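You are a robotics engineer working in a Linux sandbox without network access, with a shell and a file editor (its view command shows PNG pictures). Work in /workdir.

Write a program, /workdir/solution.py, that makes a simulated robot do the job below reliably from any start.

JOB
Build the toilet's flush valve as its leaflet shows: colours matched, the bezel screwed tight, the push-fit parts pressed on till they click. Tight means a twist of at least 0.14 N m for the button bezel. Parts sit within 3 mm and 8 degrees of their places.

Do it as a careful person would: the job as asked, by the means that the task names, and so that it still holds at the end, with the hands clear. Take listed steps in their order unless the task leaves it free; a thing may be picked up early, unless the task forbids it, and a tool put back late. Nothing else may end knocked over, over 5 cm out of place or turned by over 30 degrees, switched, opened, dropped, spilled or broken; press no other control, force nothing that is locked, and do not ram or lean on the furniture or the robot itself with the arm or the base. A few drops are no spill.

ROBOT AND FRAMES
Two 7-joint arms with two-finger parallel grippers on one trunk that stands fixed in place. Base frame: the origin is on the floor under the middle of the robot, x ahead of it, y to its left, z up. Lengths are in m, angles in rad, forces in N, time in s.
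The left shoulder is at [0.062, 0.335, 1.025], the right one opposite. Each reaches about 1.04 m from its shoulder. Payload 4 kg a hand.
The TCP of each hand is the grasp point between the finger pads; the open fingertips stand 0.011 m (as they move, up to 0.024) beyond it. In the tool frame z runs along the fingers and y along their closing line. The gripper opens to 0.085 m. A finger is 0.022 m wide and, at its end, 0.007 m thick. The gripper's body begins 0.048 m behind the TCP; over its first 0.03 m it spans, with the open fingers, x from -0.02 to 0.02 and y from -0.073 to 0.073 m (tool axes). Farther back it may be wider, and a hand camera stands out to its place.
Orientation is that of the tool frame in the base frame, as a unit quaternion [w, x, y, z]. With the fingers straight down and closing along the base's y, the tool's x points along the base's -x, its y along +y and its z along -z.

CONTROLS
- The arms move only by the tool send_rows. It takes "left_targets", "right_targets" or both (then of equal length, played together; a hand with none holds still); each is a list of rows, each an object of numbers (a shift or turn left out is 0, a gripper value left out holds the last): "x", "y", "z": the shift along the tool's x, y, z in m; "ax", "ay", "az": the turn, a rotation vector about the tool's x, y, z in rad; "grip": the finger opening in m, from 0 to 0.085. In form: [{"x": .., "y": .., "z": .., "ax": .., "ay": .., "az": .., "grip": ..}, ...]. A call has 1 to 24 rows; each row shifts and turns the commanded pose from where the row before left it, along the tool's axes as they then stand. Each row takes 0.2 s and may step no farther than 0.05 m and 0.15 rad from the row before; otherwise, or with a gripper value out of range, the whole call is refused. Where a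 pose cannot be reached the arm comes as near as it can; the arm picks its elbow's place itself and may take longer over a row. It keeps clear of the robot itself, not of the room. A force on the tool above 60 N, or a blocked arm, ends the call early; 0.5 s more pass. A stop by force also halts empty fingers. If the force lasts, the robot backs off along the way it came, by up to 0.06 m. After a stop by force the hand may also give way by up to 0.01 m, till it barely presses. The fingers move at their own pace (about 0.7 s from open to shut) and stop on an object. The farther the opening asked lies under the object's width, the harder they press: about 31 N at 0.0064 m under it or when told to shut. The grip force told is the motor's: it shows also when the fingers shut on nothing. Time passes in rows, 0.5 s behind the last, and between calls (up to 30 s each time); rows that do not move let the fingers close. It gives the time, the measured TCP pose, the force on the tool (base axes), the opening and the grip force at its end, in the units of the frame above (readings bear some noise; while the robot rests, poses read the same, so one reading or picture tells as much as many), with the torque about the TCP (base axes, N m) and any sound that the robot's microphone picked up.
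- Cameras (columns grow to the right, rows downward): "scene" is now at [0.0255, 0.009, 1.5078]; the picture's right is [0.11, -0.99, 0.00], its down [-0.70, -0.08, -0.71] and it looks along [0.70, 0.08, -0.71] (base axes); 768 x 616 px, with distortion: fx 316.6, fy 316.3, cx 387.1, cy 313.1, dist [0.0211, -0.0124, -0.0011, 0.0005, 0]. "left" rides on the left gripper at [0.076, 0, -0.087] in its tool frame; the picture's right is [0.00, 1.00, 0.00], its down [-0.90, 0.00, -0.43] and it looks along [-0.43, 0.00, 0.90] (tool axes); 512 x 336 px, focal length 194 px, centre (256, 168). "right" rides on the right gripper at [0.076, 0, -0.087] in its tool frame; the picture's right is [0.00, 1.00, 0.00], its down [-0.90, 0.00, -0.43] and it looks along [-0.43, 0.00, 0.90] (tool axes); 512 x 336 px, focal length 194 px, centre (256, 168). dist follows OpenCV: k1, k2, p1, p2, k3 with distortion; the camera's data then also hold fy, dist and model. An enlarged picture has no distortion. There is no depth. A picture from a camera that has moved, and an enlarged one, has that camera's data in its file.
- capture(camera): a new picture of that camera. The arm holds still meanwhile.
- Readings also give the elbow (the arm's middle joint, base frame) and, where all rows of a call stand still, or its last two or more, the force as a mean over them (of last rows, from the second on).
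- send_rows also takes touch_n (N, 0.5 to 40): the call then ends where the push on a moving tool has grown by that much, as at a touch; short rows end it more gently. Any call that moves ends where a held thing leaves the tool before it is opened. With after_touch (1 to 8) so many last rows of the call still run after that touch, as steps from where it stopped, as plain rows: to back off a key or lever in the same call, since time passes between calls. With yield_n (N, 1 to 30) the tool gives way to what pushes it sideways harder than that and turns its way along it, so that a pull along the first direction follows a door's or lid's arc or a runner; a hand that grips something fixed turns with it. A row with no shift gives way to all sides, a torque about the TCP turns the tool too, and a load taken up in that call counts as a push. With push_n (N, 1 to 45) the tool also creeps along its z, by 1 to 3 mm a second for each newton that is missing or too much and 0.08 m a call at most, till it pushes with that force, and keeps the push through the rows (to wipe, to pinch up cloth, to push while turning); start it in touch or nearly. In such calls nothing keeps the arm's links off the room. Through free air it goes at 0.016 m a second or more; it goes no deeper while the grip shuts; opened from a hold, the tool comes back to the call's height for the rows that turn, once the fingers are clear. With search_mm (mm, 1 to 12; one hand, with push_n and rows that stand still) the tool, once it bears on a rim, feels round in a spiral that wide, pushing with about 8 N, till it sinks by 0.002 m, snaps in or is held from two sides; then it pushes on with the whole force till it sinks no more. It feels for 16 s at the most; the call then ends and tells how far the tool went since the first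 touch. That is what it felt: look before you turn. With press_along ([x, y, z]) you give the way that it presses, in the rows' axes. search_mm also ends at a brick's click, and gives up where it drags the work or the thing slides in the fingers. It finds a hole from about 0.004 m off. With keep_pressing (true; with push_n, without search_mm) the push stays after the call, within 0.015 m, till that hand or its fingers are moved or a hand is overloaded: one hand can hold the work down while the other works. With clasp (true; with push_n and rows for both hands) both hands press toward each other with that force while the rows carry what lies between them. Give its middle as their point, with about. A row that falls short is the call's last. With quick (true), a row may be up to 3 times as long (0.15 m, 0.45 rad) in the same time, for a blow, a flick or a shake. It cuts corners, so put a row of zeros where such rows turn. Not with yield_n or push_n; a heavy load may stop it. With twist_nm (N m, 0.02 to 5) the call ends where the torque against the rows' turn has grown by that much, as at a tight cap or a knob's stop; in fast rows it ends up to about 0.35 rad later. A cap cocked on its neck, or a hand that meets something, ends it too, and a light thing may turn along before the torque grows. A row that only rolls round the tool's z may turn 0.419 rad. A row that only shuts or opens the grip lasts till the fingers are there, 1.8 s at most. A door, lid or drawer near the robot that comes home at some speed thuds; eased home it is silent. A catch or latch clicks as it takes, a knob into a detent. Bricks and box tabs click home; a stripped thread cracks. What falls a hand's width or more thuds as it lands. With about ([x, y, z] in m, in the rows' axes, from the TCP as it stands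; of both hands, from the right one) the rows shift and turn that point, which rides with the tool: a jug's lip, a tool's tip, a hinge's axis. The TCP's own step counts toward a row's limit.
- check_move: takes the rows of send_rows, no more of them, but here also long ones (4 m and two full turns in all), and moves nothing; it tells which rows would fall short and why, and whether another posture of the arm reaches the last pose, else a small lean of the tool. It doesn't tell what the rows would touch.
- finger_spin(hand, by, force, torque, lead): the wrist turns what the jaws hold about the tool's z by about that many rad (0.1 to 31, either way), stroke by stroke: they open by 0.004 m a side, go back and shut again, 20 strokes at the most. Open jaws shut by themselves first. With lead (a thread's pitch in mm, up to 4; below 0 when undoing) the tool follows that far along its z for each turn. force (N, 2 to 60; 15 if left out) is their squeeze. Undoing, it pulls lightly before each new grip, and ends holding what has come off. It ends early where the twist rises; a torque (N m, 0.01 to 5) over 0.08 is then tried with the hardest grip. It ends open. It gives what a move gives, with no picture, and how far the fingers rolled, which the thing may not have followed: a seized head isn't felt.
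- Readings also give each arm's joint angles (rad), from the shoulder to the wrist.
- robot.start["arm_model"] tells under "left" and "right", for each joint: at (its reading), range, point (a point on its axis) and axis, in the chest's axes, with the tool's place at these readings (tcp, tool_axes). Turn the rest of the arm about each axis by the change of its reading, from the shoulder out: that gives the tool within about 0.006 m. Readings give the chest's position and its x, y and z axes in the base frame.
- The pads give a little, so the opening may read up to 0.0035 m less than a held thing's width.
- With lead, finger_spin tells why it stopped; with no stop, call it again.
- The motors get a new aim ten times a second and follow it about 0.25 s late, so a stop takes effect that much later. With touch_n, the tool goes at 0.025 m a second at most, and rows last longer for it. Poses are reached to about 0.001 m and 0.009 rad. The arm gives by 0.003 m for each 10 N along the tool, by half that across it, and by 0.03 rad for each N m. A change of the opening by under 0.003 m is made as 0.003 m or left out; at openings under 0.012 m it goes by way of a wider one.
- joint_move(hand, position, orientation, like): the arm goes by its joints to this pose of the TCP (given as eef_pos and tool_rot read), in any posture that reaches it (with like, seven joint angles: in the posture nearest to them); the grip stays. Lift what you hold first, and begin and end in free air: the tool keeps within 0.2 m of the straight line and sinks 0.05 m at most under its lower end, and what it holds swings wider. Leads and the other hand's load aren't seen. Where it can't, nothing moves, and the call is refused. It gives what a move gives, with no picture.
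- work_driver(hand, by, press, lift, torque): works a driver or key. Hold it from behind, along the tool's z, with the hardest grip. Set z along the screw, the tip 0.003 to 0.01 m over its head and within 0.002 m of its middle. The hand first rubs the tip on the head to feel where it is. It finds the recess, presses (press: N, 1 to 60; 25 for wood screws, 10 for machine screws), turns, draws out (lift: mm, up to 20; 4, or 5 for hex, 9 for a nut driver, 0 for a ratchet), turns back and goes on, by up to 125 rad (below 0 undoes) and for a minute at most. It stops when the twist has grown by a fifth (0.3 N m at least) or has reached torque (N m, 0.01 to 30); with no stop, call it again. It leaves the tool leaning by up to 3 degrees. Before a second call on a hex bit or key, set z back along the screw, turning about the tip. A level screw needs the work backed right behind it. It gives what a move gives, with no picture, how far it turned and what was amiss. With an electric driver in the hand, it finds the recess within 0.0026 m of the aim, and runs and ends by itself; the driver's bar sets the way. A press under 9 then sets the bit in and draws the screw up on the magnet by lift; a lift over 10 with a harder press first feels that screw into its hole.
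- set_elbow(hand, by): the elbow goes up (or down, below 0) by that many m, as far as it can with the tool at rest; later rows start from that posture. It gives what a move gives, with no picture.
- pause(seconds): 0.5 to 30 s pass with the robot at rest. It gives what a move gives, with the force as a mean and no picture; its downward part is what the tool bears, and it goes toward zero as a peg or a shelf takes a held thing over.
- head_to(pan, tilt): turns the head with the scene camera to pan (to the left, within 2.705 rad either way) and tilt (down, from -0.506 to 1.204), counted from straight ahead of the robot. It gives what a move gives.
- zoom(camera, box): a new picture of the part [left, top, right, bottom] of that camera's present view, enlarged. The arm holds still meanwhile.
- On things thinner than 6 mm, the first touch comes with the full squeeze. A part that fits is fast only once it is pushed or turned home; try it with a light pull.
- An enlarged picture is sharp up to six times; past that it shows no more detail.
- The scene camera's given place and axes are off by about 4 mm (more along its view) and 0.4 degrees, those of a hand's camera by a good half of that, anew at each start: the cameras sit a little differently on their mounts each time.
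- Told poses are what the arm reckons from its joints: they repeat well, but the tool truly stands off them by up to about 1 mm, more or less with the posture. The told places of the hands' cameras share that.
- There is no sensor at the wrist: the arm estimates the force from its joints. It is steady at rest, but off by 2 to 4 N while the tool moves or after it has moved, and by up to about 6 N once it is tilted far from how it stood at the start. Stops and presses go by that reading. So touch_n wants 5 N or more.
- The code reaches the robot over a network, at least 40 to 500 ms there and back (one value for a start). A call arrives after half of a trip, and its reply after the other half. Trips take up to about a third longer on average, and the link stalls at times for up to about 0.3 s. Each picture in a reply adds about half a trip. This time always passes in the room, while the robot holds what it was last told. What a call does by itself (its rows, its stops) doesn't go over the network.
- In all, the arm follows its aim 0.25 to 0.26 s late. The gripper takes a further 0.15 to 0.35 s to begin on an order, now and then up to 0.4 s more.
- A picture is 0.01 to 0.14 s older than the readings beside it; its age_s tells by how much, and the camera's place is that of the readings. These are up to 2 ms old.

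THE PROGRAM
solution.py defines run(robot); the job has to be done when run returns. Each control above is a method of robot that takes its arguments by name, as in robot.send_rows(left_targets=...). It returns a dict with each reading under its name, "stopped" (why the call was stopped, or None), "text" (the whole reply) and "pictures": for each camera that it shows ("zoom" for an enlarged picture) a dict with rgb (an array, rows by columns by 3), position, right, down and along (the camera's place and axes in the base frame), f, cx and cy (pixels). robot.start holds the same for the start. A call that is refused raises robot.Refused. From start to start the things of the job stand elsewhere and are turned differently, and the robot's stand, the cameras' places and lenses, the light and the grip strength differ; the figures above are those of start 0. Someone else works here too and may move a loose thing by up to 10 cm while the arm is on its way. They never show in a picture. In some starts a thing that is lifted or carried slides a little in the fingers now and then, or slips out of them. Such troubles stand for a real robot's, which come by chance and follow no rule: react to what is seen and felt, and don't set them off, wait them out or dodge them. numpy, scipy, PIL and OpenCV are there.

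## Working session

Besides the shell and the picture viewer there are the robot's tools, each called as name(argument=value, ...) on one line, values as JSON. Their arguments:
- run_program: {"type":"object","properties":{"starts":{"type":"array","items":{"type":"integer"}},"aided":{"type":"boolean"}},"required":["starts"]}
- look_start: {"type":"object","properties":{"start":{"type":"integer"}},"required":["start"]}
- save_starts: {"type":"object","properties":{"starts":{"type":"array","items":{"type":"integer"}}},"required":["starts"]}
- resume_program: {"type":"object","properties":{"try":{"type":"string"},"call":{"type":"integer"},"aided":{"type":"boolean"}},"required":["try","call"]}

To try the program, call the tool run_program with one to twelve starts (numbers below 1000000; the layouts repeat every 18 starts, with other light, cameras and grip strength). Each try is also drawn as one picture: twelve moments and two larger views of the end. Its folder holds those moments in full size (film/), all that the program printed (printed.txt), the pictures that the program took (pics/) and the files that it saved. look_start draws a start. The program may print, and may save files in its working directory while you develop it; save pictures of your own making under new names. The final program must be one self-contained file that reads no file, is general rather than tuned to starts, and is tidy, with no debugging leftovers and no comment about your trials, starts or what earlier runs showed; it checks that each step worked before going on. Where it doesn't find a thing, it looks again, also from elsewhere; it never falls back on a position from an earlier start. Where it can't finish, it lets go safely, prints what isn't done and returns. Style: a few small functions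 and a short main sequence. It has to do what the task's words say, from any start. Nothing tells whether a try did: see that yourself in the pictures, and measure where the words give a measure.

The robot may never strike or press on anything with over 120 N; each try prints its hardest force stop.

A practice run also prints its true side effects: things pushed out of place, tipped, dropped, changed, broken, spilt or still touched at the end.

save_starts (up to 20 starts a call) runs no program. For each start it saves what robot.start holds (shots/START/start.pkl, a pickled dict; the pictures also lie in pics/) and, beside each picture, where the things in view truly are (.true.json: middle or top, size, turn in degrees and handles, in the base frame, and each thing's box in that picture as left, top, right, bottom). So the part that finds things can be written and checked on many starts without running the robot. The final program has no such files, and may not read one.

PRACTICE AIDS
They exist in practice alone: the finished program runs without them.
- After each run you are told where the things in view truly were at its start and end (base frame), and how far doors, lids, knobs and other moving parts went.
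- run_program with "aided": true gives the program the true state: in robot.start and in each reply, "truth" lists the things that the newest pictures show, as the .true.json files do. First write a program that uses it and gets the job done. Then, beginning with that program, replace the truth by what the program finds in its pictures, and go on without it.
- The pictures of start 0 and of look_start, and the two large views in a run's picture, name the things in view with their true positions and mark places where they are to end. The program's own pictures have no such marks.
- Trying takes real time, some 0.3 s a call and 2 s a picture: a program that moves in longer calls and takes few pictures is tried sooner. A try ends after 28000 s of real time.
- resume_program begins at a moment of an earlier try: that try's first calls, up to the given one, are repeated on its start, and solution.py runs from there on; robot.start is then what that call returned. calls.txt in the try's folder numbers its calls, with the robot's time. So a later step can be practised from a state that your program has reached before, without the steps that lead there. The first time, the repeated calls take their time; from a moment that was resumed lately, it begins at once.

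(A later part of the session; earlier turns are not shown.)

```bash
cd /workdir; d=$(ls -d runs/*|tail -1); grep -v SHORT $d/printed.txt | cut -c1-200 | sed 's/outlet:-87.0,0.828//' | head -48
```

```text
turn           t=199.9 p=[0.6298, 0.1289, 1.0043] a=[-62.6  14.4  -0.1] F=[0.3, 0.6, 5.1] M=[-0.14, 0.31, -0.12] w=0.0573 g=17.9 
       bezel:8.0,0.976 head:-88.0,0.95 cage:-120.0,0.858 
turn           t=212.8 p=[0.63, 0.1292, 1.0043] a=[-63.   14.5   0. ] F=[0.5, 0.5, 6.8] M=[-0.04, 0.32, 0.0] w=0.058 g=17.9 
       bezel:-78.0,0.975 head:-88.0,0.95 cage:-120.0,0.858 
turn           t=224.4 p=[0.6299, 0.1285, 1.0028] a=[-63.1  14.8   0.3] F=[2.0, 2.3, 5.8] M=[-0.11, 0.09, 0.06] w=0.058 g=18.3 
       bezel:-164.0,0.975 head:-88.0,0.95 cage:-120.0,0.858 
turn           t=235.6 p=[0.6297, 0.1294, 1.0028] a=[-62.7  14.8  -0.2] F=[1.4, -2.1, 7.5] M=[0.07, 0.06, 0.04] w=0.0575 g=18.0 
       bezel:111.0,0.974 head:-88.0,0.95 cage:-120.0,0.858 
turn           t=246.7 p=[0.6294, 0.1293, 1.0024] a=[-62.7  14.3   0.5] F=[-1.1, 2.0, 6.8] M=[-0.14, 0.15, -0.02] w=0.0573 g=18.3 
       bezel:25.0,0.974 head:-88.0,0.95 cage:-120.0,0.858 
turn           t=258.3 p=[0.6297, 0.1292, 1.0021] a=[-63.2  14.3  -0.1] F=[-1.2, 2.0, 4.3] M=[-0.15, -0.15, 0.13] w=0.0573 g=17.8 
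       bezel:-61.0,0.973 head:-88.0,0.95 cage:-120.0,0.858 
turn           t=270.2 p=[0.6301, 0.1285, 1.0015] a=[-63.2  14.4   0.2] F=[-0.4, 1.6, 7.5] M=[-0.33, 0.31, 0.03] w=0.0575 g=17.8 
       bezel:-148.0,0.973 head:-88.0,0.95 cage:-120.0,0.858 
turn           t=281.3 p=[0.63, 0.1287, 1.0017] a=[-63.1  14.4  -0.2] F=[-0.6, -1.5, 5.8] M=[0.13, -0.1, -0.01] w=0.058 g=18.1 
       bezel:127.0,0.972 head:-88.0,0.95 cage:-120.0,0.858 
turn           t=292.8 p=[0.6299, 0.1291, 1.0009] a=[-63.2  14.6  -0.2] F=[0.0, 0.0, 5.2] M=[-0.19, 0.13, -0.07] w=0.058 g=18.4 
       bezel:41.0,0.972 head:-88.0,0.95 cage:-120.0,0.858 
turn           t=304.1 p=[0.6295, 0.1293, 1.0002] a=[-63.4  14.6   0.2] F=[0.8, 0.1, 4.8] M=[0.0, 0.24, 0.0] w=0.0575 g=18.1 
       bezel:-45.0,0.971 head:-88.0,0.95 cage:-120.0,0.858 
turn           t=315.6 p=[0.6297, 0.1285, 0.9999] a=[-62.8  14.4   0.2] F=[-0.1, 1.6, 5.9] M=[-0.07, 0.38, -0.09] w=0.0568 g=18.5 
       bezel:-130.0,0.971 head:-88.0,0.95 cage:-120.0,0.858 
turn           t=327.3 p=[0.6297, 0.1287, 0.9986] a=[-62.8  14.3   0.2] F=[-0.5, 1.9, 6.5] M=[-0.26, 0.22, 0.03] w=0.0575 g=18.5 
       bezel:143.0,0.971 head:-88.0,0.95 cage:-120.0,0.858 
0 21.3 [-0.31, 0.15, -0.04] [2.0, -0.8, 2.7]         bezel:142.0,0.97 head:-88.0,0.95 cage:-120.0,0.858 
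1 20.0 [-0.34, 0.22, -0.1] [2.0, -0.3, 2.9]         bezel:141.0,0.971 head:-88.0,0.95 cage:-120.0,0.858 
2 18.3 [-0.05, 0.22, 0.02] [2.1, -1.2, 4.3]         bezel:139.0,0.97 head:-88.0,0.95 cage:-120.0,0.858 
3 16.9 [-0.07, 0.2, 0.08] [2.8, -2.1, 2.5]         bezel:138.0,0.97 head:-88.0,0.95 cage:-120.0,0.858 
4 15.6 [0.02, -0.06, -0.05] [1.6, -2.6, 2.9]         bezel:137.0,0.97 head:-88.0,0.95 cage:-120.0,0.858 
5 14.2 [-0.1, 0.04, -0.02] [1.1, -1.7, 3.2]         bezel:135.0,0.97 head:-88.0,0.95 cage:-120.0,0.858 
6 12.5 [-0.08, 0.06, -0.05] [1.0, -1.0, 3.7]         bezel:133.0,0.97 head:-88.0,0.95 cage:-120.0,0.858 
7 11.0 [-0.15, 0.18, -0.03] [1.5, -0.6, 3.4]         bezel:132.0,0.97 head:-88.0,0.95 cage:-120.0,0.858 
8 9.3 [0.01, 0.13, 0.11] [1.2, -0.8, 3.2]         bezel:130.0,0.97 head:-88.0,0.95 cage:-120.0,0.858 
9 8.1 [-0.1, 0.11, -0.1] [1.1, -0.5, 3.5]         bezel:129.0,0.97 head:-88.0,0.95 cage:-120.0,0.858 
10 6.3 [0.03, 0.03, -0.08] [0.6, -1.5, 2.9]         bezel:127.0,0.97 head:-88.0,0.95 cage:-120.0,0.858 
11 5.1 [-0.23, 0.04, -0.04] [0.7, 0.1, 3.5]         bezel:126.0,0.97 head:-88.0,0.95 cage:-120.0,0.858 
12 3.5 [-0.08, 0.12, 0.0] [0.8, -0.2, 4.1]         bezel:124.0,0.97 head:-88.0,0.95 cage:-120.0,0.858 
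13 2.3 [-0.03, 0.19, -0.04] [1.1, -1.5, 4.9]         bezel:123.0,0.97 head:-88.0,0.95 cage:-120.0,0.858 
14 0.7 [-0.22, 0.11, -0.04] [1.2, -0.1, 4.3]         bezel:122.0,0.97 head:-88.0,0.95 cage:-120.0,0.858 
15 -0.9 [-0.06, 0.2, 0.11] [1.9, -0.9, 3.1]         bezel:120.0,0.97 head:-88.0,0.95 cage:-120.0,0.858 
16 -2.4 [0.02, 0.11, 0.1] [0.4, -1.1, 3.3]         bezel:118.0,0.97 head:-88.0,0.95 cage:-120.0,0.858 
17 -3.9 [0.13, 0.2, 0.15] [0.3, -1.4, 3.8]         bezel:117.0,0.97 head:-88.0,0.95 cage:-120.0,0.858 
18 -5.4 [0.07, 0.14, 0.1] [0.1, 0.1, 4.6]         bezel:115.0,0.97 head:-88.0,0.95 cage:-120.0,0.858 
19 -6.9 [-0.09, 0.11, 0.15] [0.6, 0.7, 4.7]         bezel:114.0,0.97 head:-89.0,0.95 cage:-120.0,0.858 
20 -8.1 [0.0, 0.24, 0.08] [0.5, 0.1, 3.4]         bezel:113.0,0.97 head:-89.0,0.95 cage:-120.0,0.858 
21 -9.5 [0.02, 0.11, 0.11] [-0.3, 0.2, 3.8]         bezel:111.0,0.97 head:-89.0,0.95 cage:-120.0,0.858 
22 -11.1 [-0.03, 0.27, 0.0] [0.1, 0.8, 4.7]         bezel:110.0,0.97 head:-90.0,0.95 cage:-121.0,0.858 
23 -12.5 [-0.02, -0.08, 0.04] [-1.8, 0.5, 4.4]         bezel:108.0,0.97 head:-91.0,0.95 cage:-121.0,0.858 
```

```bash
cd /workdir; ls; ls dev runs; cat dev/base1.py; echo ------; cat dev/exp1.py
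```

```text
dev
pics
runs
shots
solution.py
start0
dev:
base0.py
base1.py
exp1.py
meas.py
mont.py

runs:
002_start1
003_start0
004_start8
005_start1
006_start8
007_start8
008_start8
009_start8
010_start8
011_start8
012_start8
import numpy as np, os, sys, time, pickle
from scipy.spatial.transform import Rotation as Rot
FLIP=np.diag([1.,-1,-1])
CAMP=np.array([0.076,0,-0.087]); CAMR=np.array([[0,1,0],[-0.9024,0,-0.431],[-0.431,0,0.9024]])
SH={'left':np.array([0.062,0.335,1.025]),'right':np.array([0.062,-0.335,1.025])}
def frame(p,R=np.eye(3)):
    T=np.eye(4); T[:3,:3]=R; T[:3,3]=p; return T
def aim(yaw,lean=0.,roll=0.): return Rot.from_euler('ZYX',[yaw,-lean,0]).as_matrix()@Rot.from_rotvec([roll,0,0]).as_matrix()@FLIP
def angles(R):
    M=R@FLIP; y=R[:,1]
    yaw=np.arctan2(y[0],-y[1]); N=Rot.from_rotvec([0,0,-yaw]).as_matrix()@M
    roll=np.arcsin(N[2,1]); N=Rot.from_rotvec([-roll,0,0]).as_matrix()@N
    return np.array([yaw,np.arctan2(N[2,0],N[0,0]),roll])
def aim(yaw,lean=0.,roll=0.): return Rot.from_euler('ZXY',[yaw,roll,-lean]).as_matrix()@FLIP
def tip(w): return 0.011+np.sqrt(0.0568**2-(w/2-0.00544)**2)-0.04304
def up(T,d): return frame(T[:3,3]+[0,0,d],T[:3,:3])
TR={}
class Arm:
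    def __init__(s,robot,side): s.robot=robot; s.side=side; s.r=robot.start; s.note(robot.start)
    def note(s,r):
        for t in r.get('truth',[]): TR[t['name']+('' if t['name']!='float stop' else str(len([k for k in TR if k.startswith('float stop') and TR[k] in r['truth']])))]=t
    def get(s,k): return s.r[s.side+'_'+k]
    @property
    def pose(s):
        w,x,y,z=s.get('tool_rot'); return frame(s.get('eef_pos'),Rot.from_quat([x,y,z,w]).as_matrix())
    def do(s,name,**k):
        s.r=getattr(s.robot,name)(**k); s.note(s.r); return s.r
    def send(s,rows,**k):
        for i in range(0,len(rows),24):
            s.do('send_rows',**{s.side+'_targets':rows[i:i+24]},**k)
            if s.r['stopped']: break
        return s.r
    def extra(s):
        keep=[l for l in s.r['text'].split('\n') if not any(l.startswith(a) for a in ('left_','right_','chest','head pan','time_s')) and 'joints allow' not in l]
        return ' | '.join(keep)
    def say(s,tag):
        print(f"{tag:14s} t={s.r['time_s']} p={s.get('eef_pos')} a={np.degrees(angles(s.pose[:3,:3])).round(1)} F={s.get('ft_force')} M={s.get('wrist_torque')} w={s.get('width')} g={s.get('grasp_force')} {s.extra()[:400]}")
    def rows(s,G,step=0.04):
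        T=s.pose; a0=angles(T[:3,:3]); a1=angles(G[:3,:3])
        n=int(max(1,np.ceil(np.linalg.norm(G[:3,3]-T[:3,3])/step),np.ceil(np.abs(a1-a0).sum()/0.14)))
        P=[frame(T[:3,3]+(G[:3,3]-T[:3,3])*k,aim(*(a0+(a1-a0)*k))) for k in np.linspace(0,1,n+1)]
        out=[]
        for A,B in zip(P,P[1:]):
            D=np.linalg.inv(A)@B
            out.append(dict(zip(['x','y','z','ax','ay','az'],map(float,[*D[:3,3],*Rot.from_matrix(D[:3,:3]).as_rotvec()]))))
        return out
    def go(s,G,step=0.04,tag=None,**k):
        s.send(s.rows(G,step),**k)
        e=(s.pose[:3,3]-G[:3,3])*1000
        if tag or np.abs(e).max()>3: s.say((tag or 'SHORT')+str(e.round(1)))
    def grip(s,w): s.send([{'grip':float(w)}])
    def jump(s,G):
        W=G[:3,3]-0.3095*G[:3,2]-SH[s.side]; az=np.arctan2(W[1],W[0]); yaw=angles(G[:3,:3])[0]; sg=1 if s.side=='left' else -1
        q=Rot.from_matrix(G[:3,:3]).as_quat()
        s.do('joint_move',hand=s.side,position=G[:3,3].tolist(),orientation=[q[3],q[0],q[1],q[2]],like=[-sg*az,0.5,0,1.4,0,1.1,sg*(az-yaw)])
    def rest(s,t=0.5): s.do('pause',seconds=t)
    def zoom(s,P,half):
        T=s.pose; c=CAMR@(T[:3,:3].T@(np.array(P)-T[:3,3])-CAMP)
        u,v=256+193.6*c[0]/c[2],168+193.6*c[1]/c[2]; h=min(168,max(28,193.6*half/c[2]))
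        u=np.clip(u,h*512/336,512-h*512/336); v=np.clip(v,h,336-h)
        r=s.robot.zoom(camera=s.side,box=[float(u-h*512/336),float(v-h),float(u+h*512/336),float(v+h)]); s.note(r)
        pic=r['pictures']['zoom']; pic['tool']=T; pic['hand']=s.side; pic['width']=s.get('width'); pic['truth']=r.get('truth')
        return pic
    def down(s): return (s.pose[:3,:3].T@[0,0,-1]).tolist()
def look_pose(P,yaw,lean,dist,d=(-0.36,0,0.93)):
    R=aim(yaw,lean); return frame(np.array(P)-R@np.array(d)*dist-R@CAMP,R)
------
OUT=[]
def T_(n): return TR[n]
def base(n):
    t=TR[n]; return np.array([t['centre'][0],t['centre'][1],t['foot_top_z'][0]])
def show(n):
    t=TR[n]; print('   truth',n,t['centre'],t['yaw'],t['tilt'],t['foot_top_z'])
def settle(A,hold,target,tol=0.00035):
    for i in range(5):
        e=target-(A.pose@hold)[:3,3]; e[2]=0
        if np.linalg.norm(e)<tol: break
        d=A.pose[:3,:3].T@e*0.8; A.send([dict(x=d[0],y=d[1],z=d[2])])
    print('   settle',i,(e*1000).round(2))
def pick(A,n,dia,low,yaw,lean,safe=1.03):
    B=base(n); R=aim(yaw,lean); g=low+0.008*np.cos(lean)+0.011*abs(np.sin(lean))
    G=frame(B+[0,0,g]-R[:,2]*(tip(dia)-0.008),R)
    A.go(frame([*A.pose[:2,3],max(safe,A.pose[2,3])],A.pose[:3,:3])); A.grip(min(0.085,dia+0.012))
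    A.go(frame([*G[:2,3],safe],R)); A.go(up(G,0.03)); A.go(G,step=0.01,touch_n=8); 
    hold=np.linalg.inv(G)@frame(B); settle(A,hold,B)
    A.grip(max(0,dia-0.008)); A.say('grip '+n)
    hold=np.linalg.inv(A.pose)@frame(B)
    A.go(up(A.pose,0.03),step=0.01); A.go(frame([*G[:2,3],safe+g],R))
    return hold
def side(O,A,hold,n,h,half):
    P=(A.pose@hold)[:3,3]+[0,0,h/2]; sg=1 if O.side=='right' else -1
    O.go(look_pose(P,sg*1.35,2.0,0.24)); O.rest()
    p=O.zoom(P,half); p.update(name=n,kind='side',part=A.pose@hold); OUT.append(p)
def place(A,hold,n,dia,S,engage,yaw,lean,push=0,O=None,h=0.03,half=0.04,drop=0.0):
    R=aim(yaw,lean); G=frame(S-R@hold[:3,3],R)
    A.go(frame([*G[:2,3],max(A.pose[2,3],G[2,3]+engage+0.03)],R))
    A.go(up(G,engage+0.02)); A.rest()
    p=A.zoom(S+[0,0,engage+0.02+h/2],max(0.04,half)); p.update(name=n,kind='own',part=A.pose@hold); OUT.append(p); show(n)
    if O is not None:
        P=S+[0,0,engage+0.012+h/2]; p=O.zoom(P,half+0.008); p.update(name=n,kind='side',part=A.pose@hold); OUT.append(p)
    A.go(up(G,engage+0.003),step=0.01); settle(A,hold,S)
    A.go(up(A.pose,-(A.pose[2,3]-G[2,3])+drop-(0 if drop else 0.003)),step=0.005,touch_n=6); A.say('down'); print('   above seat',((A.pose@hold)[2,3]-S[2])*1000)
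    if push:
        for f in push:
            A.send([{}]*10,push_n=f,press_along=A.down()); A.say('push%d'%f); print('   above seat',((A.pose@hold)[2,3]-S[2])*1000)
            if 'snap' in A.r['text']: break
    A.grip(min(0.085,dia+0.012)); A.say('open')
    A.go(up(A.pose,0.05),step=0.02); A.rest(); A.say('up')
    p=A.zoom(S+[0,0,h/2],0.07); p.update(name=n,kind='after'); OUT.append(p); show(n); show('flush valve outlet')
def spin_rows(A,axis_pt,angle,step=0.14):
    T=A.pose; n=int(np.ceil(abs(angle)/step)); Rz=Rot.from_rotvec([0,0,angle/n]).as_matrix()
    W=frame(axis_pt-Rz@axis_pt,Rz); D=np.linalg.inv(T)@W@T
    return [dict(zip(['x','y','z','ax','ay','az'],map(float,[*D[:3,3],*Rot.from_matrix(D[:3,:3]).as_rotvec()])))]*n
def st():
    print('      ',' '.join(f"{n.split()[-1]}:{TR[n]['yaw']},{TR[n]['foot_top_z'][0]}" for n in ('button bezel','valve head','valve cage','flush valve outlet')))
```

```bash
cd /workdir; cat dev/meas.py; echo -----; cat dev/mont.py; echo ----; tail -n 80 solution.py; cat shots/8/pics/*scene.true.json | head -c 6000
```

```text
import numpy as np, pickle, cv2
from scipy.spatial.transform import Rotation as Rot
from scipy.optimize import least_squares
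from scipy.ndimage import map_coordinates
def cam(p,he=None):
    C=np.array([p['right'],p['down'],p['along']]); c=np.array(p['position'])
    U,_,V=np.linalg.svd(C); C=U@V
    if he is not None:
        c=c+C.T@(he[:3]*1e-3); C=Rot.from_rotvec(he[3:6]*1e-3).as_matrix()@C
    return c,C
def proj(p,X,he=None):
    c,C=cam(p,he); q=(X-c)@C.T
    f=p['f']*(1+(he[6]*1e-3 if he is not None and len(he)>6 else 0))
    return np.stack([f*q[...,0]/q[...,2]+p['cx']-.5,f*q[...,1]/q[...,2]+p['cy']-.5],-1)
def tri(obs,he=None):
    def f(X): return np.concatenate([proj(p,X,he)-uv for p,uv in obs])
    r=least_squares(f,[0.6,0.1,0.87]); return r.x,np.abs(r.fun).max()
def feat(p):
    if 'g' not in p:
        im=np.sqrt(p['rgb'].astype(np.float32)/255+0.01); im=cv2.GaussianBlur(im,(0,0),0.7)
        p['g']=(cv2.Sobel(im,cv2.CV_32F,1,0)/8,cv2.Sobel(im,cv2.CV_32F,0,1)/8)
    return p['g']
def gn(p,uv,n):
    gx,gy=feat(p); u=uv[...,0].astype(np.float32); v=uv[...,1].astype(np.float32)
    a=cv2.remap(gx,u,v,cv2.INTER_CUBIC); b=cv2.remap(gy,u,v,cv2.INTER_CUBIC)
    return np.linalg.norm(a*n[...,0:1]+b*n[...,1:2],axis=-1)
def circ(c,r,z,n=90):
    a=np.linspace(0,2*np.pi,n,endpoint=False)
    return np.stack([c[0]+r*np.cos(a),c[1]+r*np.sin(a),z+0*a],-1),np.stack([-np.sin(a),np.cos(a),0*a],-1)
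def hough(pics,hes,c,rs,zs):
    out=[]
    for p,he in zip(pics,hes):
        a=np.linspace(0,2*np.pi,72,endpoint=False); M=np.zeros((len(zs),len(rs)))
        for i,z in enumerate(zs):
            X=np.stack([c[0]+rs[:,None]*np.cos(a),c[1]+rs[:,None]*np.sin(a),z+0*rs[:,None]*a],-1)
            uv=proj(p,X,he); t=proj(p,X+1e-4*np.stack([-np.sin(a),np.cos(a),0*a],-1),he)-uv
            n=np.stack([t[...,1],-t[...,0]],-1); n/=np.linalg.norm(n,axis=-1,keepdims=True)+1e-12
            M[i]=np.minimum(gn(p,uv,n),0.04).mean(1)
        out.append(M)
    return out
-----
import sys
from PIL import Image, ImageDraw
def mont(files,out,cols=2,scale=1.0):
    ims=[Image.open(f).convert('RGB') for f in files]
    ims=[im.resize((int(im.width*scale),int(im.height*scale)),Image.LANCZOS) for im in ims]
    w=max(i.width for i in ims); h=max(i.height for i in ims)
    W=Image.new('RGB',(w*cols,h*((len(ims)+cols-1)//cols)))
    for i,im in enumerate(ims):
        ImageDraw.Draw(im).text((3,3),files[i].split('/')[-1],fill=(255,0,255))
        W.paste(im,((i%cols)*w,(i//cols)*h))
    W.save(out)
if __name__=='__main__': mont(sys.argv[4:],sys.argv[1],int(sys.argv[2]),float(sys.argv[3]))
----
        q=Rot.from_matrix(G[:3,:3]).as_quat()
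        s.do('joint_move',hand=s.side,position=G[:3,3].tolist(),orientation=[q[3],q[0],q[1],q[2]],like=[-sg*az,0.5,0,1.4,0,1.1,sg*(az-yaw)])
    def rest(s,t=0.5): s.do('pause',seconds=t)
    def zoom(s,P,half):
        T=s.pose; c=CAMR@(T[:3,:3].T@(np.array(P)-T[:3,3])-CAMP)
        u,v=256+193.6*c[0]/c[2],168+193.6*c[1]/c[2]; h=min(168,max(28,193.6*half/c[2]))
        u=np.clip(u,h*512/336,512-h*512/336); v=np.clip(v,h,336-h)
        r=s.robot.zoom(camera=s.side,box=[float(u-h*512/336),float(v-h),float(u+h*512/336),float(v+h)]); s.note(r)
        pic=r['pictures']['zoom']; pic['tool']=T; pic['hand']=s.side; pic['width']=s.get('width'); pic['truth']=r.get('truth')
        return pic
    def down(s): return (s.pose[:3,:3].T@[0,0,-1]).tolist()
def look_pose(P,yaw,lean,dist,d=(-0.36,0,0.93)):
    R=aim(yaw,lean); return frame(np.array(P)-R@np.array(d)*dist-R@CAMP,R)
OUT=[]
def T_(n): return TR[n]
def base(n):
    t=TR[n]; return np.array([t['centre'][0],t['centre'][1],t['foot_top_z'][0]])
def show(n):
    t=TR[n]; print('   truth',n,t['centre'],t['yaw'],t['tilt'],t['foot_top_z'])
def settle(A,hold,target,tol=0.00035):
    for i in range(5):
        e=target-(A.pose@hold)[:3,3]; e[2]=0
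        if np.linalg.norm(e)<tol: break
        d=A.pose[:3,:3].T@e*0.8; A.send([dict(x=d[0],y=d[1],z=d[2])])
    print('   settle',i,(e*1000).round(2))
def pick(A,n,dia,low,yaw,lean,safe=1.03):
    B=base(n); R=aim(yaw,lean); g=low+0.008*np.cos(lean)+0.011*abs(np.sin(lean))
    G=frame(B+[0,0,g]-R[:,2]*(tip(dia)-0.008),R)
    A.go(frame([*A.pose[:2,3],max(safe,A.pose[2,3])],A.pose[:3,:3])); A.grip(min(0.085,dia+0.012))
    A.go(frame([*G[:2,3],safe],R)); A.go(up(G,0.03)); A.go(G,step=0.01,touch_n=8); 
    hold=np.linalg.inv(G)@frame(B); settle(A,hold,B)
    A.grip(max(0,dia-0.008)); A.say('grip '+n)
    hold=np.linalg.inv(A.pose)@frame(B)
    A.go(up(A.pose,0.03),step=0.01); A.go(frame([*G[:2,3],safe+g],R))
    return hold
def side(O,A,hold,n,h,half):
    P=(A.pose@hold)[:3,3]+[0,0,h/2]; sg=1 if O.side=='right' else -1
    O.go(look_pose(P,sg*1.35,2.0,0.24)); O.rest()
    p=O.zoom(P,half); p.update(name=n,kind='side',part=A.pose@hold); OUT.append(p)
def place(A,hold,n,dia,S,engage,yaw,lean,push=0,O=None,h=0.03,half=0.04,drop=0.0):
    R=aim(yaw,lean); G=frame(S-R@hold[:3,3],R)
    A.go(frame([*G[:2,3],max(A.pose[2,3],G[2,3]+engage+0.03)],R))
    A.go(up(G,engage+0.02)); A.rest()
    p=A.zoom(S+[0,0,engage+0.02+h/2],max(0.04,half)); p.update(name=n,kind='own',part=A.pose@hold); OUT.append(p); show(n)
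    if O is not None:
        P=S+[0,0,engage+0.012+h/2]; p=O.zoom(P,half+0.008); p.update(name=n,kind='side',part=A.pose@hold); OUT.append(p)
    A.go(up(G,engage+0.003),step=0.01); settle(A,hold,S)
    A.go(up(A.pose,-(A.pose[2,3]-G[2,3])+drop-(0 if drop else 0.003)),step=0.005,touch_n=6); A.say('down'); print('   above seat',((A.pose@hold)[2,3]-S[2])*1000)
    if push:
        for f in push:
            A.send([{}]*10,push_n=f,press_along=A.down()); A.say('push%d'%f); print('   above seat',((A.pose@hold)[2,3]-S[2])*1000)
            if 'snap' in A.r['text']: break
    A.grip(min(0.085,dia+0.012)); A.say('open')
    A.go(up(A.pose,0.05),step=0.02); A.rest(); A.say('up')
    p=A.zoom(S+[0,0,h/2],0.07); p.update(name=n,kind='after'); OUT.append(p); show(n); show('flush valve outlet')
def spin_rows(A,axis_pt,angle,step=0.14):
    T=A.pose; n=int(np.ceil(abs(angle)/step)); Rz=Rot.from_rotvec([0,0,angle/n]).as_matrix()
    W=frame(axis_pt-Rz@axis_pt,Rz); D=np.linalg.inv(T)@W@T
    return [dict(zip(['x','y','z','ax','ay','az'],map(float,[*D[:3,3],*Rot.from_matrix(D[:3,:3]).as_rotvec()])))]*n
def st():
    print('      ',' '.join(f"{n.split()[-1]}:{TR[n]['yaw']},{TR[n]['foot_top_z'][0]}" for n in ('button bezel','valve head','valve cage','flush valve outlet')))
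def run(robot):
    L=Arm(robot,'left'); R=Arm(robot,'right')
    L.rest(); R.rest()
    J=np.array([0.6311,0.1261,0.828])
    R.zoom(J+[0,0,0.1],0.12)
    lean=0.25
    def G(yaw,drop):
        Rm=aim(yaw,lean); return frame(J+[0,0,0.148-drop+0.007+0.008*np.cos(lean)+0.011*np.sin(lean)]-Rm[:,2]*(tip(0.057)-0.008),Rm)
    total=0
    for i in range(12):
        L.go(up(G(0.4,total/6.283*0.002),0.004),step=0.01); L.rest(); L.go(G(0.4,total/6.283*0.002),step=0.01)
        L.grip(0.054); 
        L.send(spin_rows(L,J,-1.5),push_n=6,press_along=L.down(),twist_nm=0.4); L.say('turn'); st(); total+=1.5
        L.grip(0.068); L.rest()
    L.go(up(G(0.4,total/6.283*0.002),0.004),step=0.01); L.rest(); L.go(G(0.4,total/6.283*0.002),step=0.01)
    L.grip(0.054); 
    for i in range(42):
        L.send(spin_rows(L,J,-0.026,0.013)); print(i,round(np.degrees(angles(L.pose[:3,:3])[0]),1),L.get('wrist_torque'),L.get('ft_force'),L.extra(),end=' '); st()
    L.grip(0.068); L.rest(); st()
{"time_s": 0.0, "things": [{"name": "flush valve outlet", "centre": [0.631, 0.126, 0.876], "size": [0.23, 0.14, 0.097], "yaw": -87.0, "tilt": 0, "foot_top_z": [0.828, 0.925], "box": [341, 351, 434, 412]}, {"name": "seal washer", "centre": [0.581, 0.323, 0.843], "size": [0.042, 0.042, 0.005], "yaw": -85.0, "tilt": 0, "foot_top_z": [0.841, 0.846], "box": [304, 381, 321, 395]}, {"name": "lift piston", "centre": [0.697, 0.389, 0.873], "size": [0.041, 0.041, 0.082], "yaw": -138.0, "tilt": 0, "foot_top_z": [0.832, 0.914], "box": [299, 347, 313, 362]}, {"name": "blue float", "centre": [0.653, -0.08, 0.85], "size": [0.035, 0.035, 0.044], "yaw": 37.0, "tilt": 0, "foot_top_z": [0.828, 0.872], "box": [462, 376, 478, 397]}, {"name": "blue push rod", "centre": [0.707, -0.317, 0.852], "size": [0.012, 0.012, 0.04], "yaw":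 -58.0, "tilt": 0, "foot_top_z": [0.832, 0.872], "box": [560, 376, 568, 388]}, {"name": "green float", "centre": [0.623, -0.163, 0.847], "size": [0.035, 0.035, 0.03], "yaw": -92.0, "tilt": 0, "foot_top_z": [0.832, 0.862], "box": [496, 392, 513, 411]}, {"name": "green push rod", "centre": [0.616, -0.343, 0.852], "size": [0.012, 0.012, 0.04], "yaw": -83.0, "tilt": 0, "foot_top_z": [0.832, 0.872], "box": [580, 406, 589, 419]}, {"name": "valve cage", "centre": [0.668, 0.501, 0.882], "size": [0.057, 0.057, 0.1], "yaw": -85.0, "tilt": 0, "foot_top_z": [0.832, 0.932], "box": [247, 326, 276, 366]}, {"name": "valve head", "centre": [0.566, 0.492, 0.849], "size": [0.057, 0.057, 0.034], "yaw": -85.0, "tilt": 0, "foot_top_z": [0.832, 0.866], "box": [237, 371, 261, 393]}, {"name": "button bezel", "centre": [0.595, 0.41, 0.841], "size": [0.057, 0.057, 0.018], "yaw": 94.0, "tilt": 0, "foot_top_z": [0.832, 0.85], "box": [272, 370, 295, 391]}, {"name": "overflow tube", "centre": [0.682, 0.331, 0.879], "size": [0.028, 0.028, 0.095], "yaw": -85.0, "tilt": 0, "foot_top_z": [0.832, 0.927]}, {"name": "overflow funnel", "centre": [0.616, -0.221, 0.85], "size": [0.041, 0.041, 0.036], "yaw": -14.0, "tilt": 0, "foot_top_z": [0.832, 0.868], "box": [521, 394, 540, 414]}, {"name": "float stop", "centre": [0.671, -0.149, 0.838], "size": [0.016, 0.016, 0.013], "yaw": -27.0, "tilt": 0, "foot_top_z": [0.832, 0.845], "box": [492, 384, 500, 392]}, {"name": "float stop", "centre": [0.582, -0.149, 0.838], "size": [0.016, 0.016, 0.013], "yaw": 51.0, "tilt": 0, "foot_top_z": [0.832, 0.845], "box": [495, 412, 503, 420]}, {"name": "large flush button", "centre": [0.545, -0.277, 0.842], "size": [0.025, 0.025, 0.02], "yaw": 21.0, "tilt": 0, "foot_top_z": [0.832, 0.852], "box": [552, 430, 567, 445]}, {"name": "small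 flush button", "centre": [0.675, -0.313, 0.842], "size": [0.018, 0.018, 0.02], "yaw": 75.0, "tilt": 0, "foot_top_z": [0.832, 0.852], "box": [558, 390, 568, 400]}]}
```

View /workdir/start0/pics/000_scene.png

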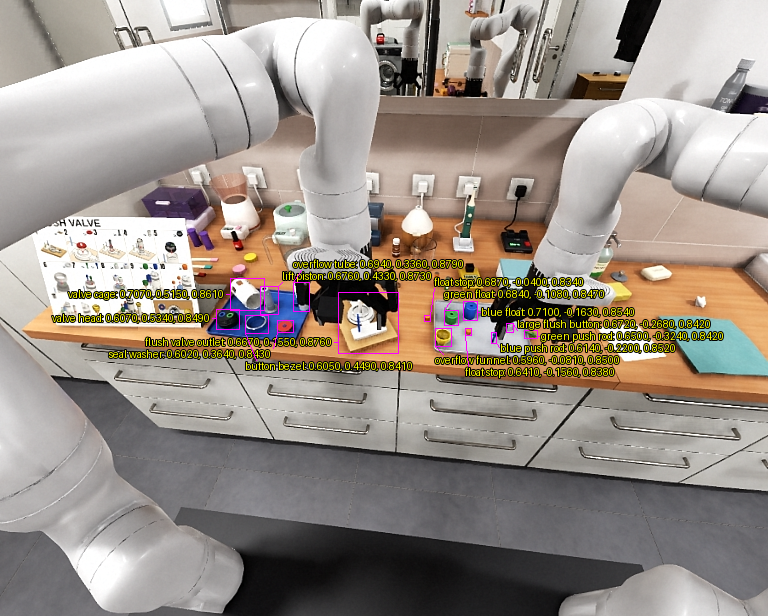

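```bash
cd /workdir; ls runs/* | head -150; ls pics start0 start0/pics; cat runs/009_start8/calls.txt | head -30; cat runs/012_start8/printed.txt | tail -n 60 | cut -c1-220
```

```text
runs/002_start1:
pics

runs/003_start0:
calls.txt
film
film.png
pics
printed.txt
solution.py

runs/004_start8:
calls.txt
film
film.png
pics
printed.txt
solution.py

runs/005_start1:
calls.txt
film
film.png
pics
printed.txt
solution.py

runs/006_start8:
calls.txt
film
film.png
pics
pics.pkl
printed.txt
solution.py

runs/007_start8:
calls.txt
film
film.png
pics
pics.pkl
printed.txt
solution.py

runs/008_start8:
calls.txt
film
film.png
pics
printed.txt
solution.py

runs/009_start8:
calls.txt
film
film.png
pics
pics.pkl
printed.txt
solution.py

runs/010_start8:
calls.txt
film
film.png
pics
pics.pkl
printed.txt
solution.py

runs/011_start8:
calls.txt
film
film.png
pics
printed.txt
solution.py

runs/012_start8:
calls.txt
film
film.png
pics
printed.txt
solution.py
pics:

start0:
pics

start0/pics:
000_left.json
000_left.png
000_right.json
000_right.png
000_scene.json
000_scene.png
1 6.9 s joint_move
2 15.4 s joint_move
3 15.4 s zoom
4 22.7 s joint_move
5 24.3 s send_rows
6 25.0 s send_rows
7 26.2 s send_rows
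8 27.0 s send_rows
9 28.3 s send_rows
10 30.1 s send_rows
11 31.9 s send_rows
12 33.3 s send_rows
13 34.6 s send_rows
14 36.4 s send_rows
15 37.5 s send_rows
16 38.6 s pause
17 38.7 s zoom
18 38.8 s zoom
19 39.8 s send_rows
20 42.1 s send_rows
21 43.3 s send_rows
22 44.4 s send_rows
23 44.5 s zoom
24 45.7 s send_rows
25 46.8 s send_rows
26 48.8 s send_rows
27 50.0 s send_rows
28 51.7 s send_rows
29 52.5 s send_rows
30 53.2 s send_rows
SHORT[-0.8  0.8 -3.3] t=263.7 p=[0.6276, 0.1258, 1.0028] a=[23.3 13.8 -0. ] F=[-1.3, 0.7, 1.0] M=[-0.13, -0.08, -0.09] w=0.0685 g=0.1 
turn           t=270.2 p=[0.6301, 0.1285, 1.0015] a=[-63.2  14.4   0.2] F=[-0.4, 1.6, 7.5] M=[-0.33, 0.31, 0.03] w=0.0575 g=17.8 
       bezel:-148.0,0.973 head:-88.0,0.95 cage:-120.0,0.858 outlet:-87.0,0.828
SHORT[ 0.1 -0.4 -4.3] t=275.6 p=[0.6285, 0.1246, 1.0013] a=[23.2 14.4 -0. ] F=[0.7, 0.8, -0.2] M=[-0.1, 0.16, 0.07] w=0.068 g=0.1 
turn           t=281.3 p=[0.63, 0.1287, 1.0017] a=[-63.1  14.4  -0.2] F=[-0.6, -1.5, 5.8] M=[0.13, -0.1, -0.01] w=0.058 g=18.1 
       bezel:127.0,0.972 head:-88.0,0.95 cage:-120.0,0.858 outlet:-87.0,0.828
SHORT[-0.5  0.4 -3.6] t=286.8 p=[0.6279, 0.1254, 1.0016] a=[22.8 14.1  0.3] F=[-0.4, 0.6, -0.1] M=[-0.02, -0.09, -0.1] w=0.068 g=0.1 
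turn           t=292.8 p=[0.6299, 0.1291, 1.0009] a=[-63.2  14.6  -0.2] F=[0.0, 0.0, 5.2] M=[-0.19, 0.13, -0.07] w=0.058 g=18.4 
       bezel:41.0,0.972 head:-88.0,0.95 cage:-120.0,0.858 outlet:-87.0,0.828
turn           t=304.1 p=[0.6295, 0.1293, 1.0002] a=[-63.4  14.6   0.2] F=[0.8, 0.1, 4.8] M=[0.0, 0.24, 0.0] w=0.0575 g=18.1 
       bezel:-45.0,0.971 head:-88.0,0.95 cage:-120.0,0.858 outlet:-87.0,0.828
turn           t=315.6 p=[0.6297, 0.1285, 0.9999] a=[-62.8  14.4   0.2] F=[-0.1, 1.6, 5.9] M=[-0.07, 0.38, -0.09] w=0.0568 g=18.5 
       bezel:-130.0,0.971 head:-88.0,0.95 cage:-120.0,0.858 outlet:-87.0,0.828
SHORT[-0.1  0.9 -3.6] t=321.4 p=[0.6283, 0.1259, 1.0001] a=[22.7 14.3 -0.1] F=[0.3, 0.3, 0.2] M=[0.01, 0.01, -0.06] w=0.0685 g=0.1 
turn           t=327.3 p=[0.6297, 0.1287, 0.9986] a=[-62.8  14.3   0.2] F=[-0.5, 1.9, 6.5] M=[-0.26, 0.22, 0.03] w=0.0575 g=18.5 
       bezel:143.0,0.971 head:-88.0,0.95 cage:-120.0,0.858 outlet:-87.0,0.828
SHORT[-0.2 -0.8 -3.9] t=332.7 p=[0.6282, 0.1242, 0.9993] a=[23.4 14.   0.2] F=[0.6, -0.3, -0.7] M=[0.06, 0.11, -0.05] w=0.0676 g=0.1 
0 21.3 [-0.31, 0.15, -0.04] [2.0, -0.8, 2.7]         bezel:142.0,0.97 head:-88.0,0.95 cage:-120.0,0.858 outlet:-87.0,0.828
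1 20.0 [-0.34, 0.22, -0.1] [2.0, -0.3, 2.9]         bezel:141.0,0.971 head:-88.0,0.95 cage:-120.0,0.858 outlet:-87.0,0.828
2 18.3 [-0.05, 0.22, 0.02] [2.1, -1.2, 4.3]         bezel:139.0,0.97 head:-88.0,0.95 cage:-120.0,0.858 outlet:-87.0,0.828
3 16.9 [-0.07, 0.2, 0.08] [2.8, -2.1, 2.5]         bezel:138.0,0.97 head:-88.0,0.95 cage:-120.0,0.858 outlet:-87.0,0.828
4 15.6 [0.02, -0.06, -0.05] [1.6, -2.6, 2.9]         bezel:137.0,0.97 head:-88.0,0.95 cage:-120.0,0.858 outlet:-87.0,0.828
5 14.2 [-0.1, 0.04, -0.02] [1.1, -1.7, 3.2]         bezel:135.0,0.97 head:-88.0,0.95 cage:-120.0,0.858 outlet:-87.0,0.828
6 12.5 [-0.08, 0.06, -0.05] [1.0, -1.0, 3.7]         bezel:133.0,0.97 head:-88.0,0.95 cage:-120.0,0.858 outlet:-87.0,0.828
7 11.0 [-0.15, 0.18, -0.03] [1.5, -0.6, 3.4]         bezel:132.0,0.97 head:-88.0,0.95 cage:-120.0,0.858 outlet:-87.0,0.828
8 9.3 [0.01, 0.13, 0.11] [1.2, -0.8, 3.2]         bezel:130.0,0.97 head:-88.0,0.95 cage:-120.0,0.858 outlet:-87.0,0.828
9 8.1 [-0.1, 0.11, -0.1] [1.1, -0.5, 3.5]         bezel:129.0,0.97 head:-88.0,0.95 cage:-120.0,0.858 outlet:-87.0,0.828
10 6.3 [0.03, 0.03, -0.08] [0.6, -1.5, 2.9]         bezel:127.0,0.97 head:-88.0,0.95 cage:-120.0,0.858 outlet:-87.0,0.828
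11 5.1 [-0.23, 0.04, -0.04] [0.7, 0.1, 3.5]         bezel:126.0,0.97 head:-88.0,0.95 cage:-120.0,0.858 outlet:-87.0,0.828
12 3.5 [-0.08, 0.12, 0.0] [0.8, -0.2, 4.1]         bezel:124.0,0.97 head:-88.0,0.95 cage:-120.0,0.858 outlet:-87.0,0.828
13 2.3 [-0.03, 0.19, -0.04] [1.1, -1.5, 4.9]         bezel:123.0,0.97 head:-88.0,0.95 cage:-120.0,0.858 outlet:-87.0,0.828
14 0.7 [-0.22, 0.11, -0.04] [1.2, -0.1, 4.3]         bezel:122.0,0.97 head:-88.0,0.95 cage:-120.0,0.858 outlet:-87.0,0.828
15 -0.9 [-0.06, 0.2, 0.11] [1.9, -0.9, 3.1]         bezel:120.0,0.97 head:-88.0,0.95 cage:-120.0,0.858 outlet:-87.0,0.828
16 -2.4 [0.02, 0.11, 0.1] [0.4, -1.1, 3.3]         bezel:118.0,0.97 head:-88.0,0.95 cage:-120.0,0.858 outlet:-87.0,0.828
17 -3.9 [0.13, 0.2, 0.15] [0.3, -1.4, 3.8]         bezel:117.0,0.97 head:-88.0,0.95 cage:-120.0,0.858 outlet:-87.0,0.828
18 -5.4 [0.07, 0.14, 0.1] [0.1, 0.1, 4.6]         bezel:115.0,0.97 head:-88.0,0.95 cage:-120.0,0.858 outlet:-87.0,0.828
19 -6.9 [-0.09, 0.11, 0.15] [0.6, 0.7, 4.7]         bezel:114.0,0.97 head:-89.0,0.95 cage:-120.0,0.858 outlet:-87.0,0.828
20 -8.1 [0.0, 0.24, 0.08] [0.5, 0.1, 3.4]         bezel:113.0,0.97 head:-89.0,0.95 cage:-120.0,0.858 outlet:-87.0,0.828
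21 -9.5 [0.02, 0.11, 0.11] [-0.3, 0.2, 3.8]         bezel:111.0,0.97 head:-89.0,0.95 cage:-120.0,0.858 outlet:-87.0,0.828
22 -11.1 [-0.03, 0.27, 0.0] [0.1, 0.8, 4.7]         bezel:110.0,0.97 head:-90.0,0.95 cage:-121.0,0.858 outlet:-87.0,0.828
23 -12.5 [-0.02, -0.08, 0.04] [-1.8, 0.5, 4.4]         bezel:108.0,0.97 head:-91.0,0.95 cage:-121.0,0.858 outlet:-87.0,0.828
24 -14.0 [-0.06, 0.24, -0.07] [-0.1, 0.6, 4.4]         bezel:107.0,0.97 head:-92.0,0.95 cage:-121.0,0.858 outlet:-87.0,0.828
25 -15.5 [0.11, 0.13, 0.06] [-0.7, 0.1, 3.2]         bezel:105.0,0.97 head:-93.0,0.95 cage:-121.0,0.858 outlet:-87.0,0.828
26 -17.0 [-0.04, 0.12, 0.01] [-0.5, 0.7, 3.6]         bezel:104.0,0.97 head:-94.0,0.95 cage:-121.0,0.858 outlet:-87.0,0.828
27 -18.6 [-0.05, 0.14, 0.08] [-0.2, -0.5, 3.8]         bezel:102.0,0.97 head:-95.0,0.95 cage:-121.0,0.858 outlet:-87.0,0.828
28 -20.0 [0.0, 0.02, 0.16] [-1.2, -0.1, 3.5]         bezel:101.0,0.97 head:-96.0,0.95 cage:-121.0,0.858 outlet:-87.0,0.828
29 -21.5 [0.07, 0.1, 0.09] [-0.2, 0.1, 4.7]         bezel:99.0,0.97 head:-97.0,0.95 cage:-121.0,0.858 outlet:-87.0,0.828
30 -23.0 [-0.14, 0.1, 0.07] [-0.4, 1.4, 4.6]         bezel:98.0,0.97 head:-99.0,0.95 cage:-122.0,0.858 outlet:-87.0,0.828
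31 -24.4 [-0.06, 0.19, 0.17] [0.8, 0.8, 5.2]         bezel:97.0,0.97 head:-100.0,0.95 cage:-122.0,0.858 outlet:-87.0,0.828
32 -25.9 [-0.05, 0.16, 0.13] [1.8, 0.5, 4.1]         bezel:95.0,0.97 head:-101.0,0.95 cage:-122.0,0.858 outlet:-87.0,0.828
33 -27.5 [0.06, 0.08, 0.14] [1.2, 0.2, 4.1]         bezel:93.0,0.97 head:-102.0,0.95 cage:-122.0,0.858 outlet:-87.0,0.828
34 -28.8 [0.03, 0.1, 0.0] [1.6, 0.3, 4.4]         bezel:92.0,0.97 head:-103.0,0.95 cage:-122.0,0.858 outlet:-87.0,0.828
35 -30.4 [0.0, 0.2, -0.01] [1.4, 1.9, 3.5]         bezel:91.0,0.97 head:-105.0,0.95 cage:-122.0,0.858 outlet:-87.0,0.828
36 -31.8 [-0.03, 0.3, 0.13] [1.7, 2.0, 3.2]         bezel:89.0,0.97 head:-106.0,0.95 cage:-123.0,0.858 outlet:-87.0,0.828
37 -33.4 [-0.02, 0.22, 0.1] [1.3, 1.8, 3.7]         bezel:88.0,0.97 head:-107.0,0.95 cage:-123.0,0.858 outlet:-87.0,0.828
38 -35.0 [0.0, 0.46, -0.02] [3.3, 1.4, 5.2]         bezel:86.0,0.97 head:-108.0,0.95 cage:-123.0,0.858 outlet:-87.0,0.828
39 -36.2 [-0.06, 0.34, 0.01] [3.3, 2.2, 3.4]         bezel:85.0,0.97 head:-109.0,0.95 cage:-123.0,0.858 outlet:-87.0,0.828
40 -37.9 [0.03, 0.32, 0.08] [2.5, 0.7, 2.9]         bezel:83.0,0.97 head:-111.0,0.95 cage:-123.0,0.858 outlet:-87.0,0.828
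41 -39.2 [0.06, 0.38, 0.01] [3.3, 1.1, 4.4]         bezel:82.0,0.97 head:-112.0,0.95 cage:-124.0,0.858 outlet:-87.0,0.828
       bezel:82.0,0.97 head:-112.0,0.95 cage:-124.0,0.858 outlet:-87.0,0.828
```

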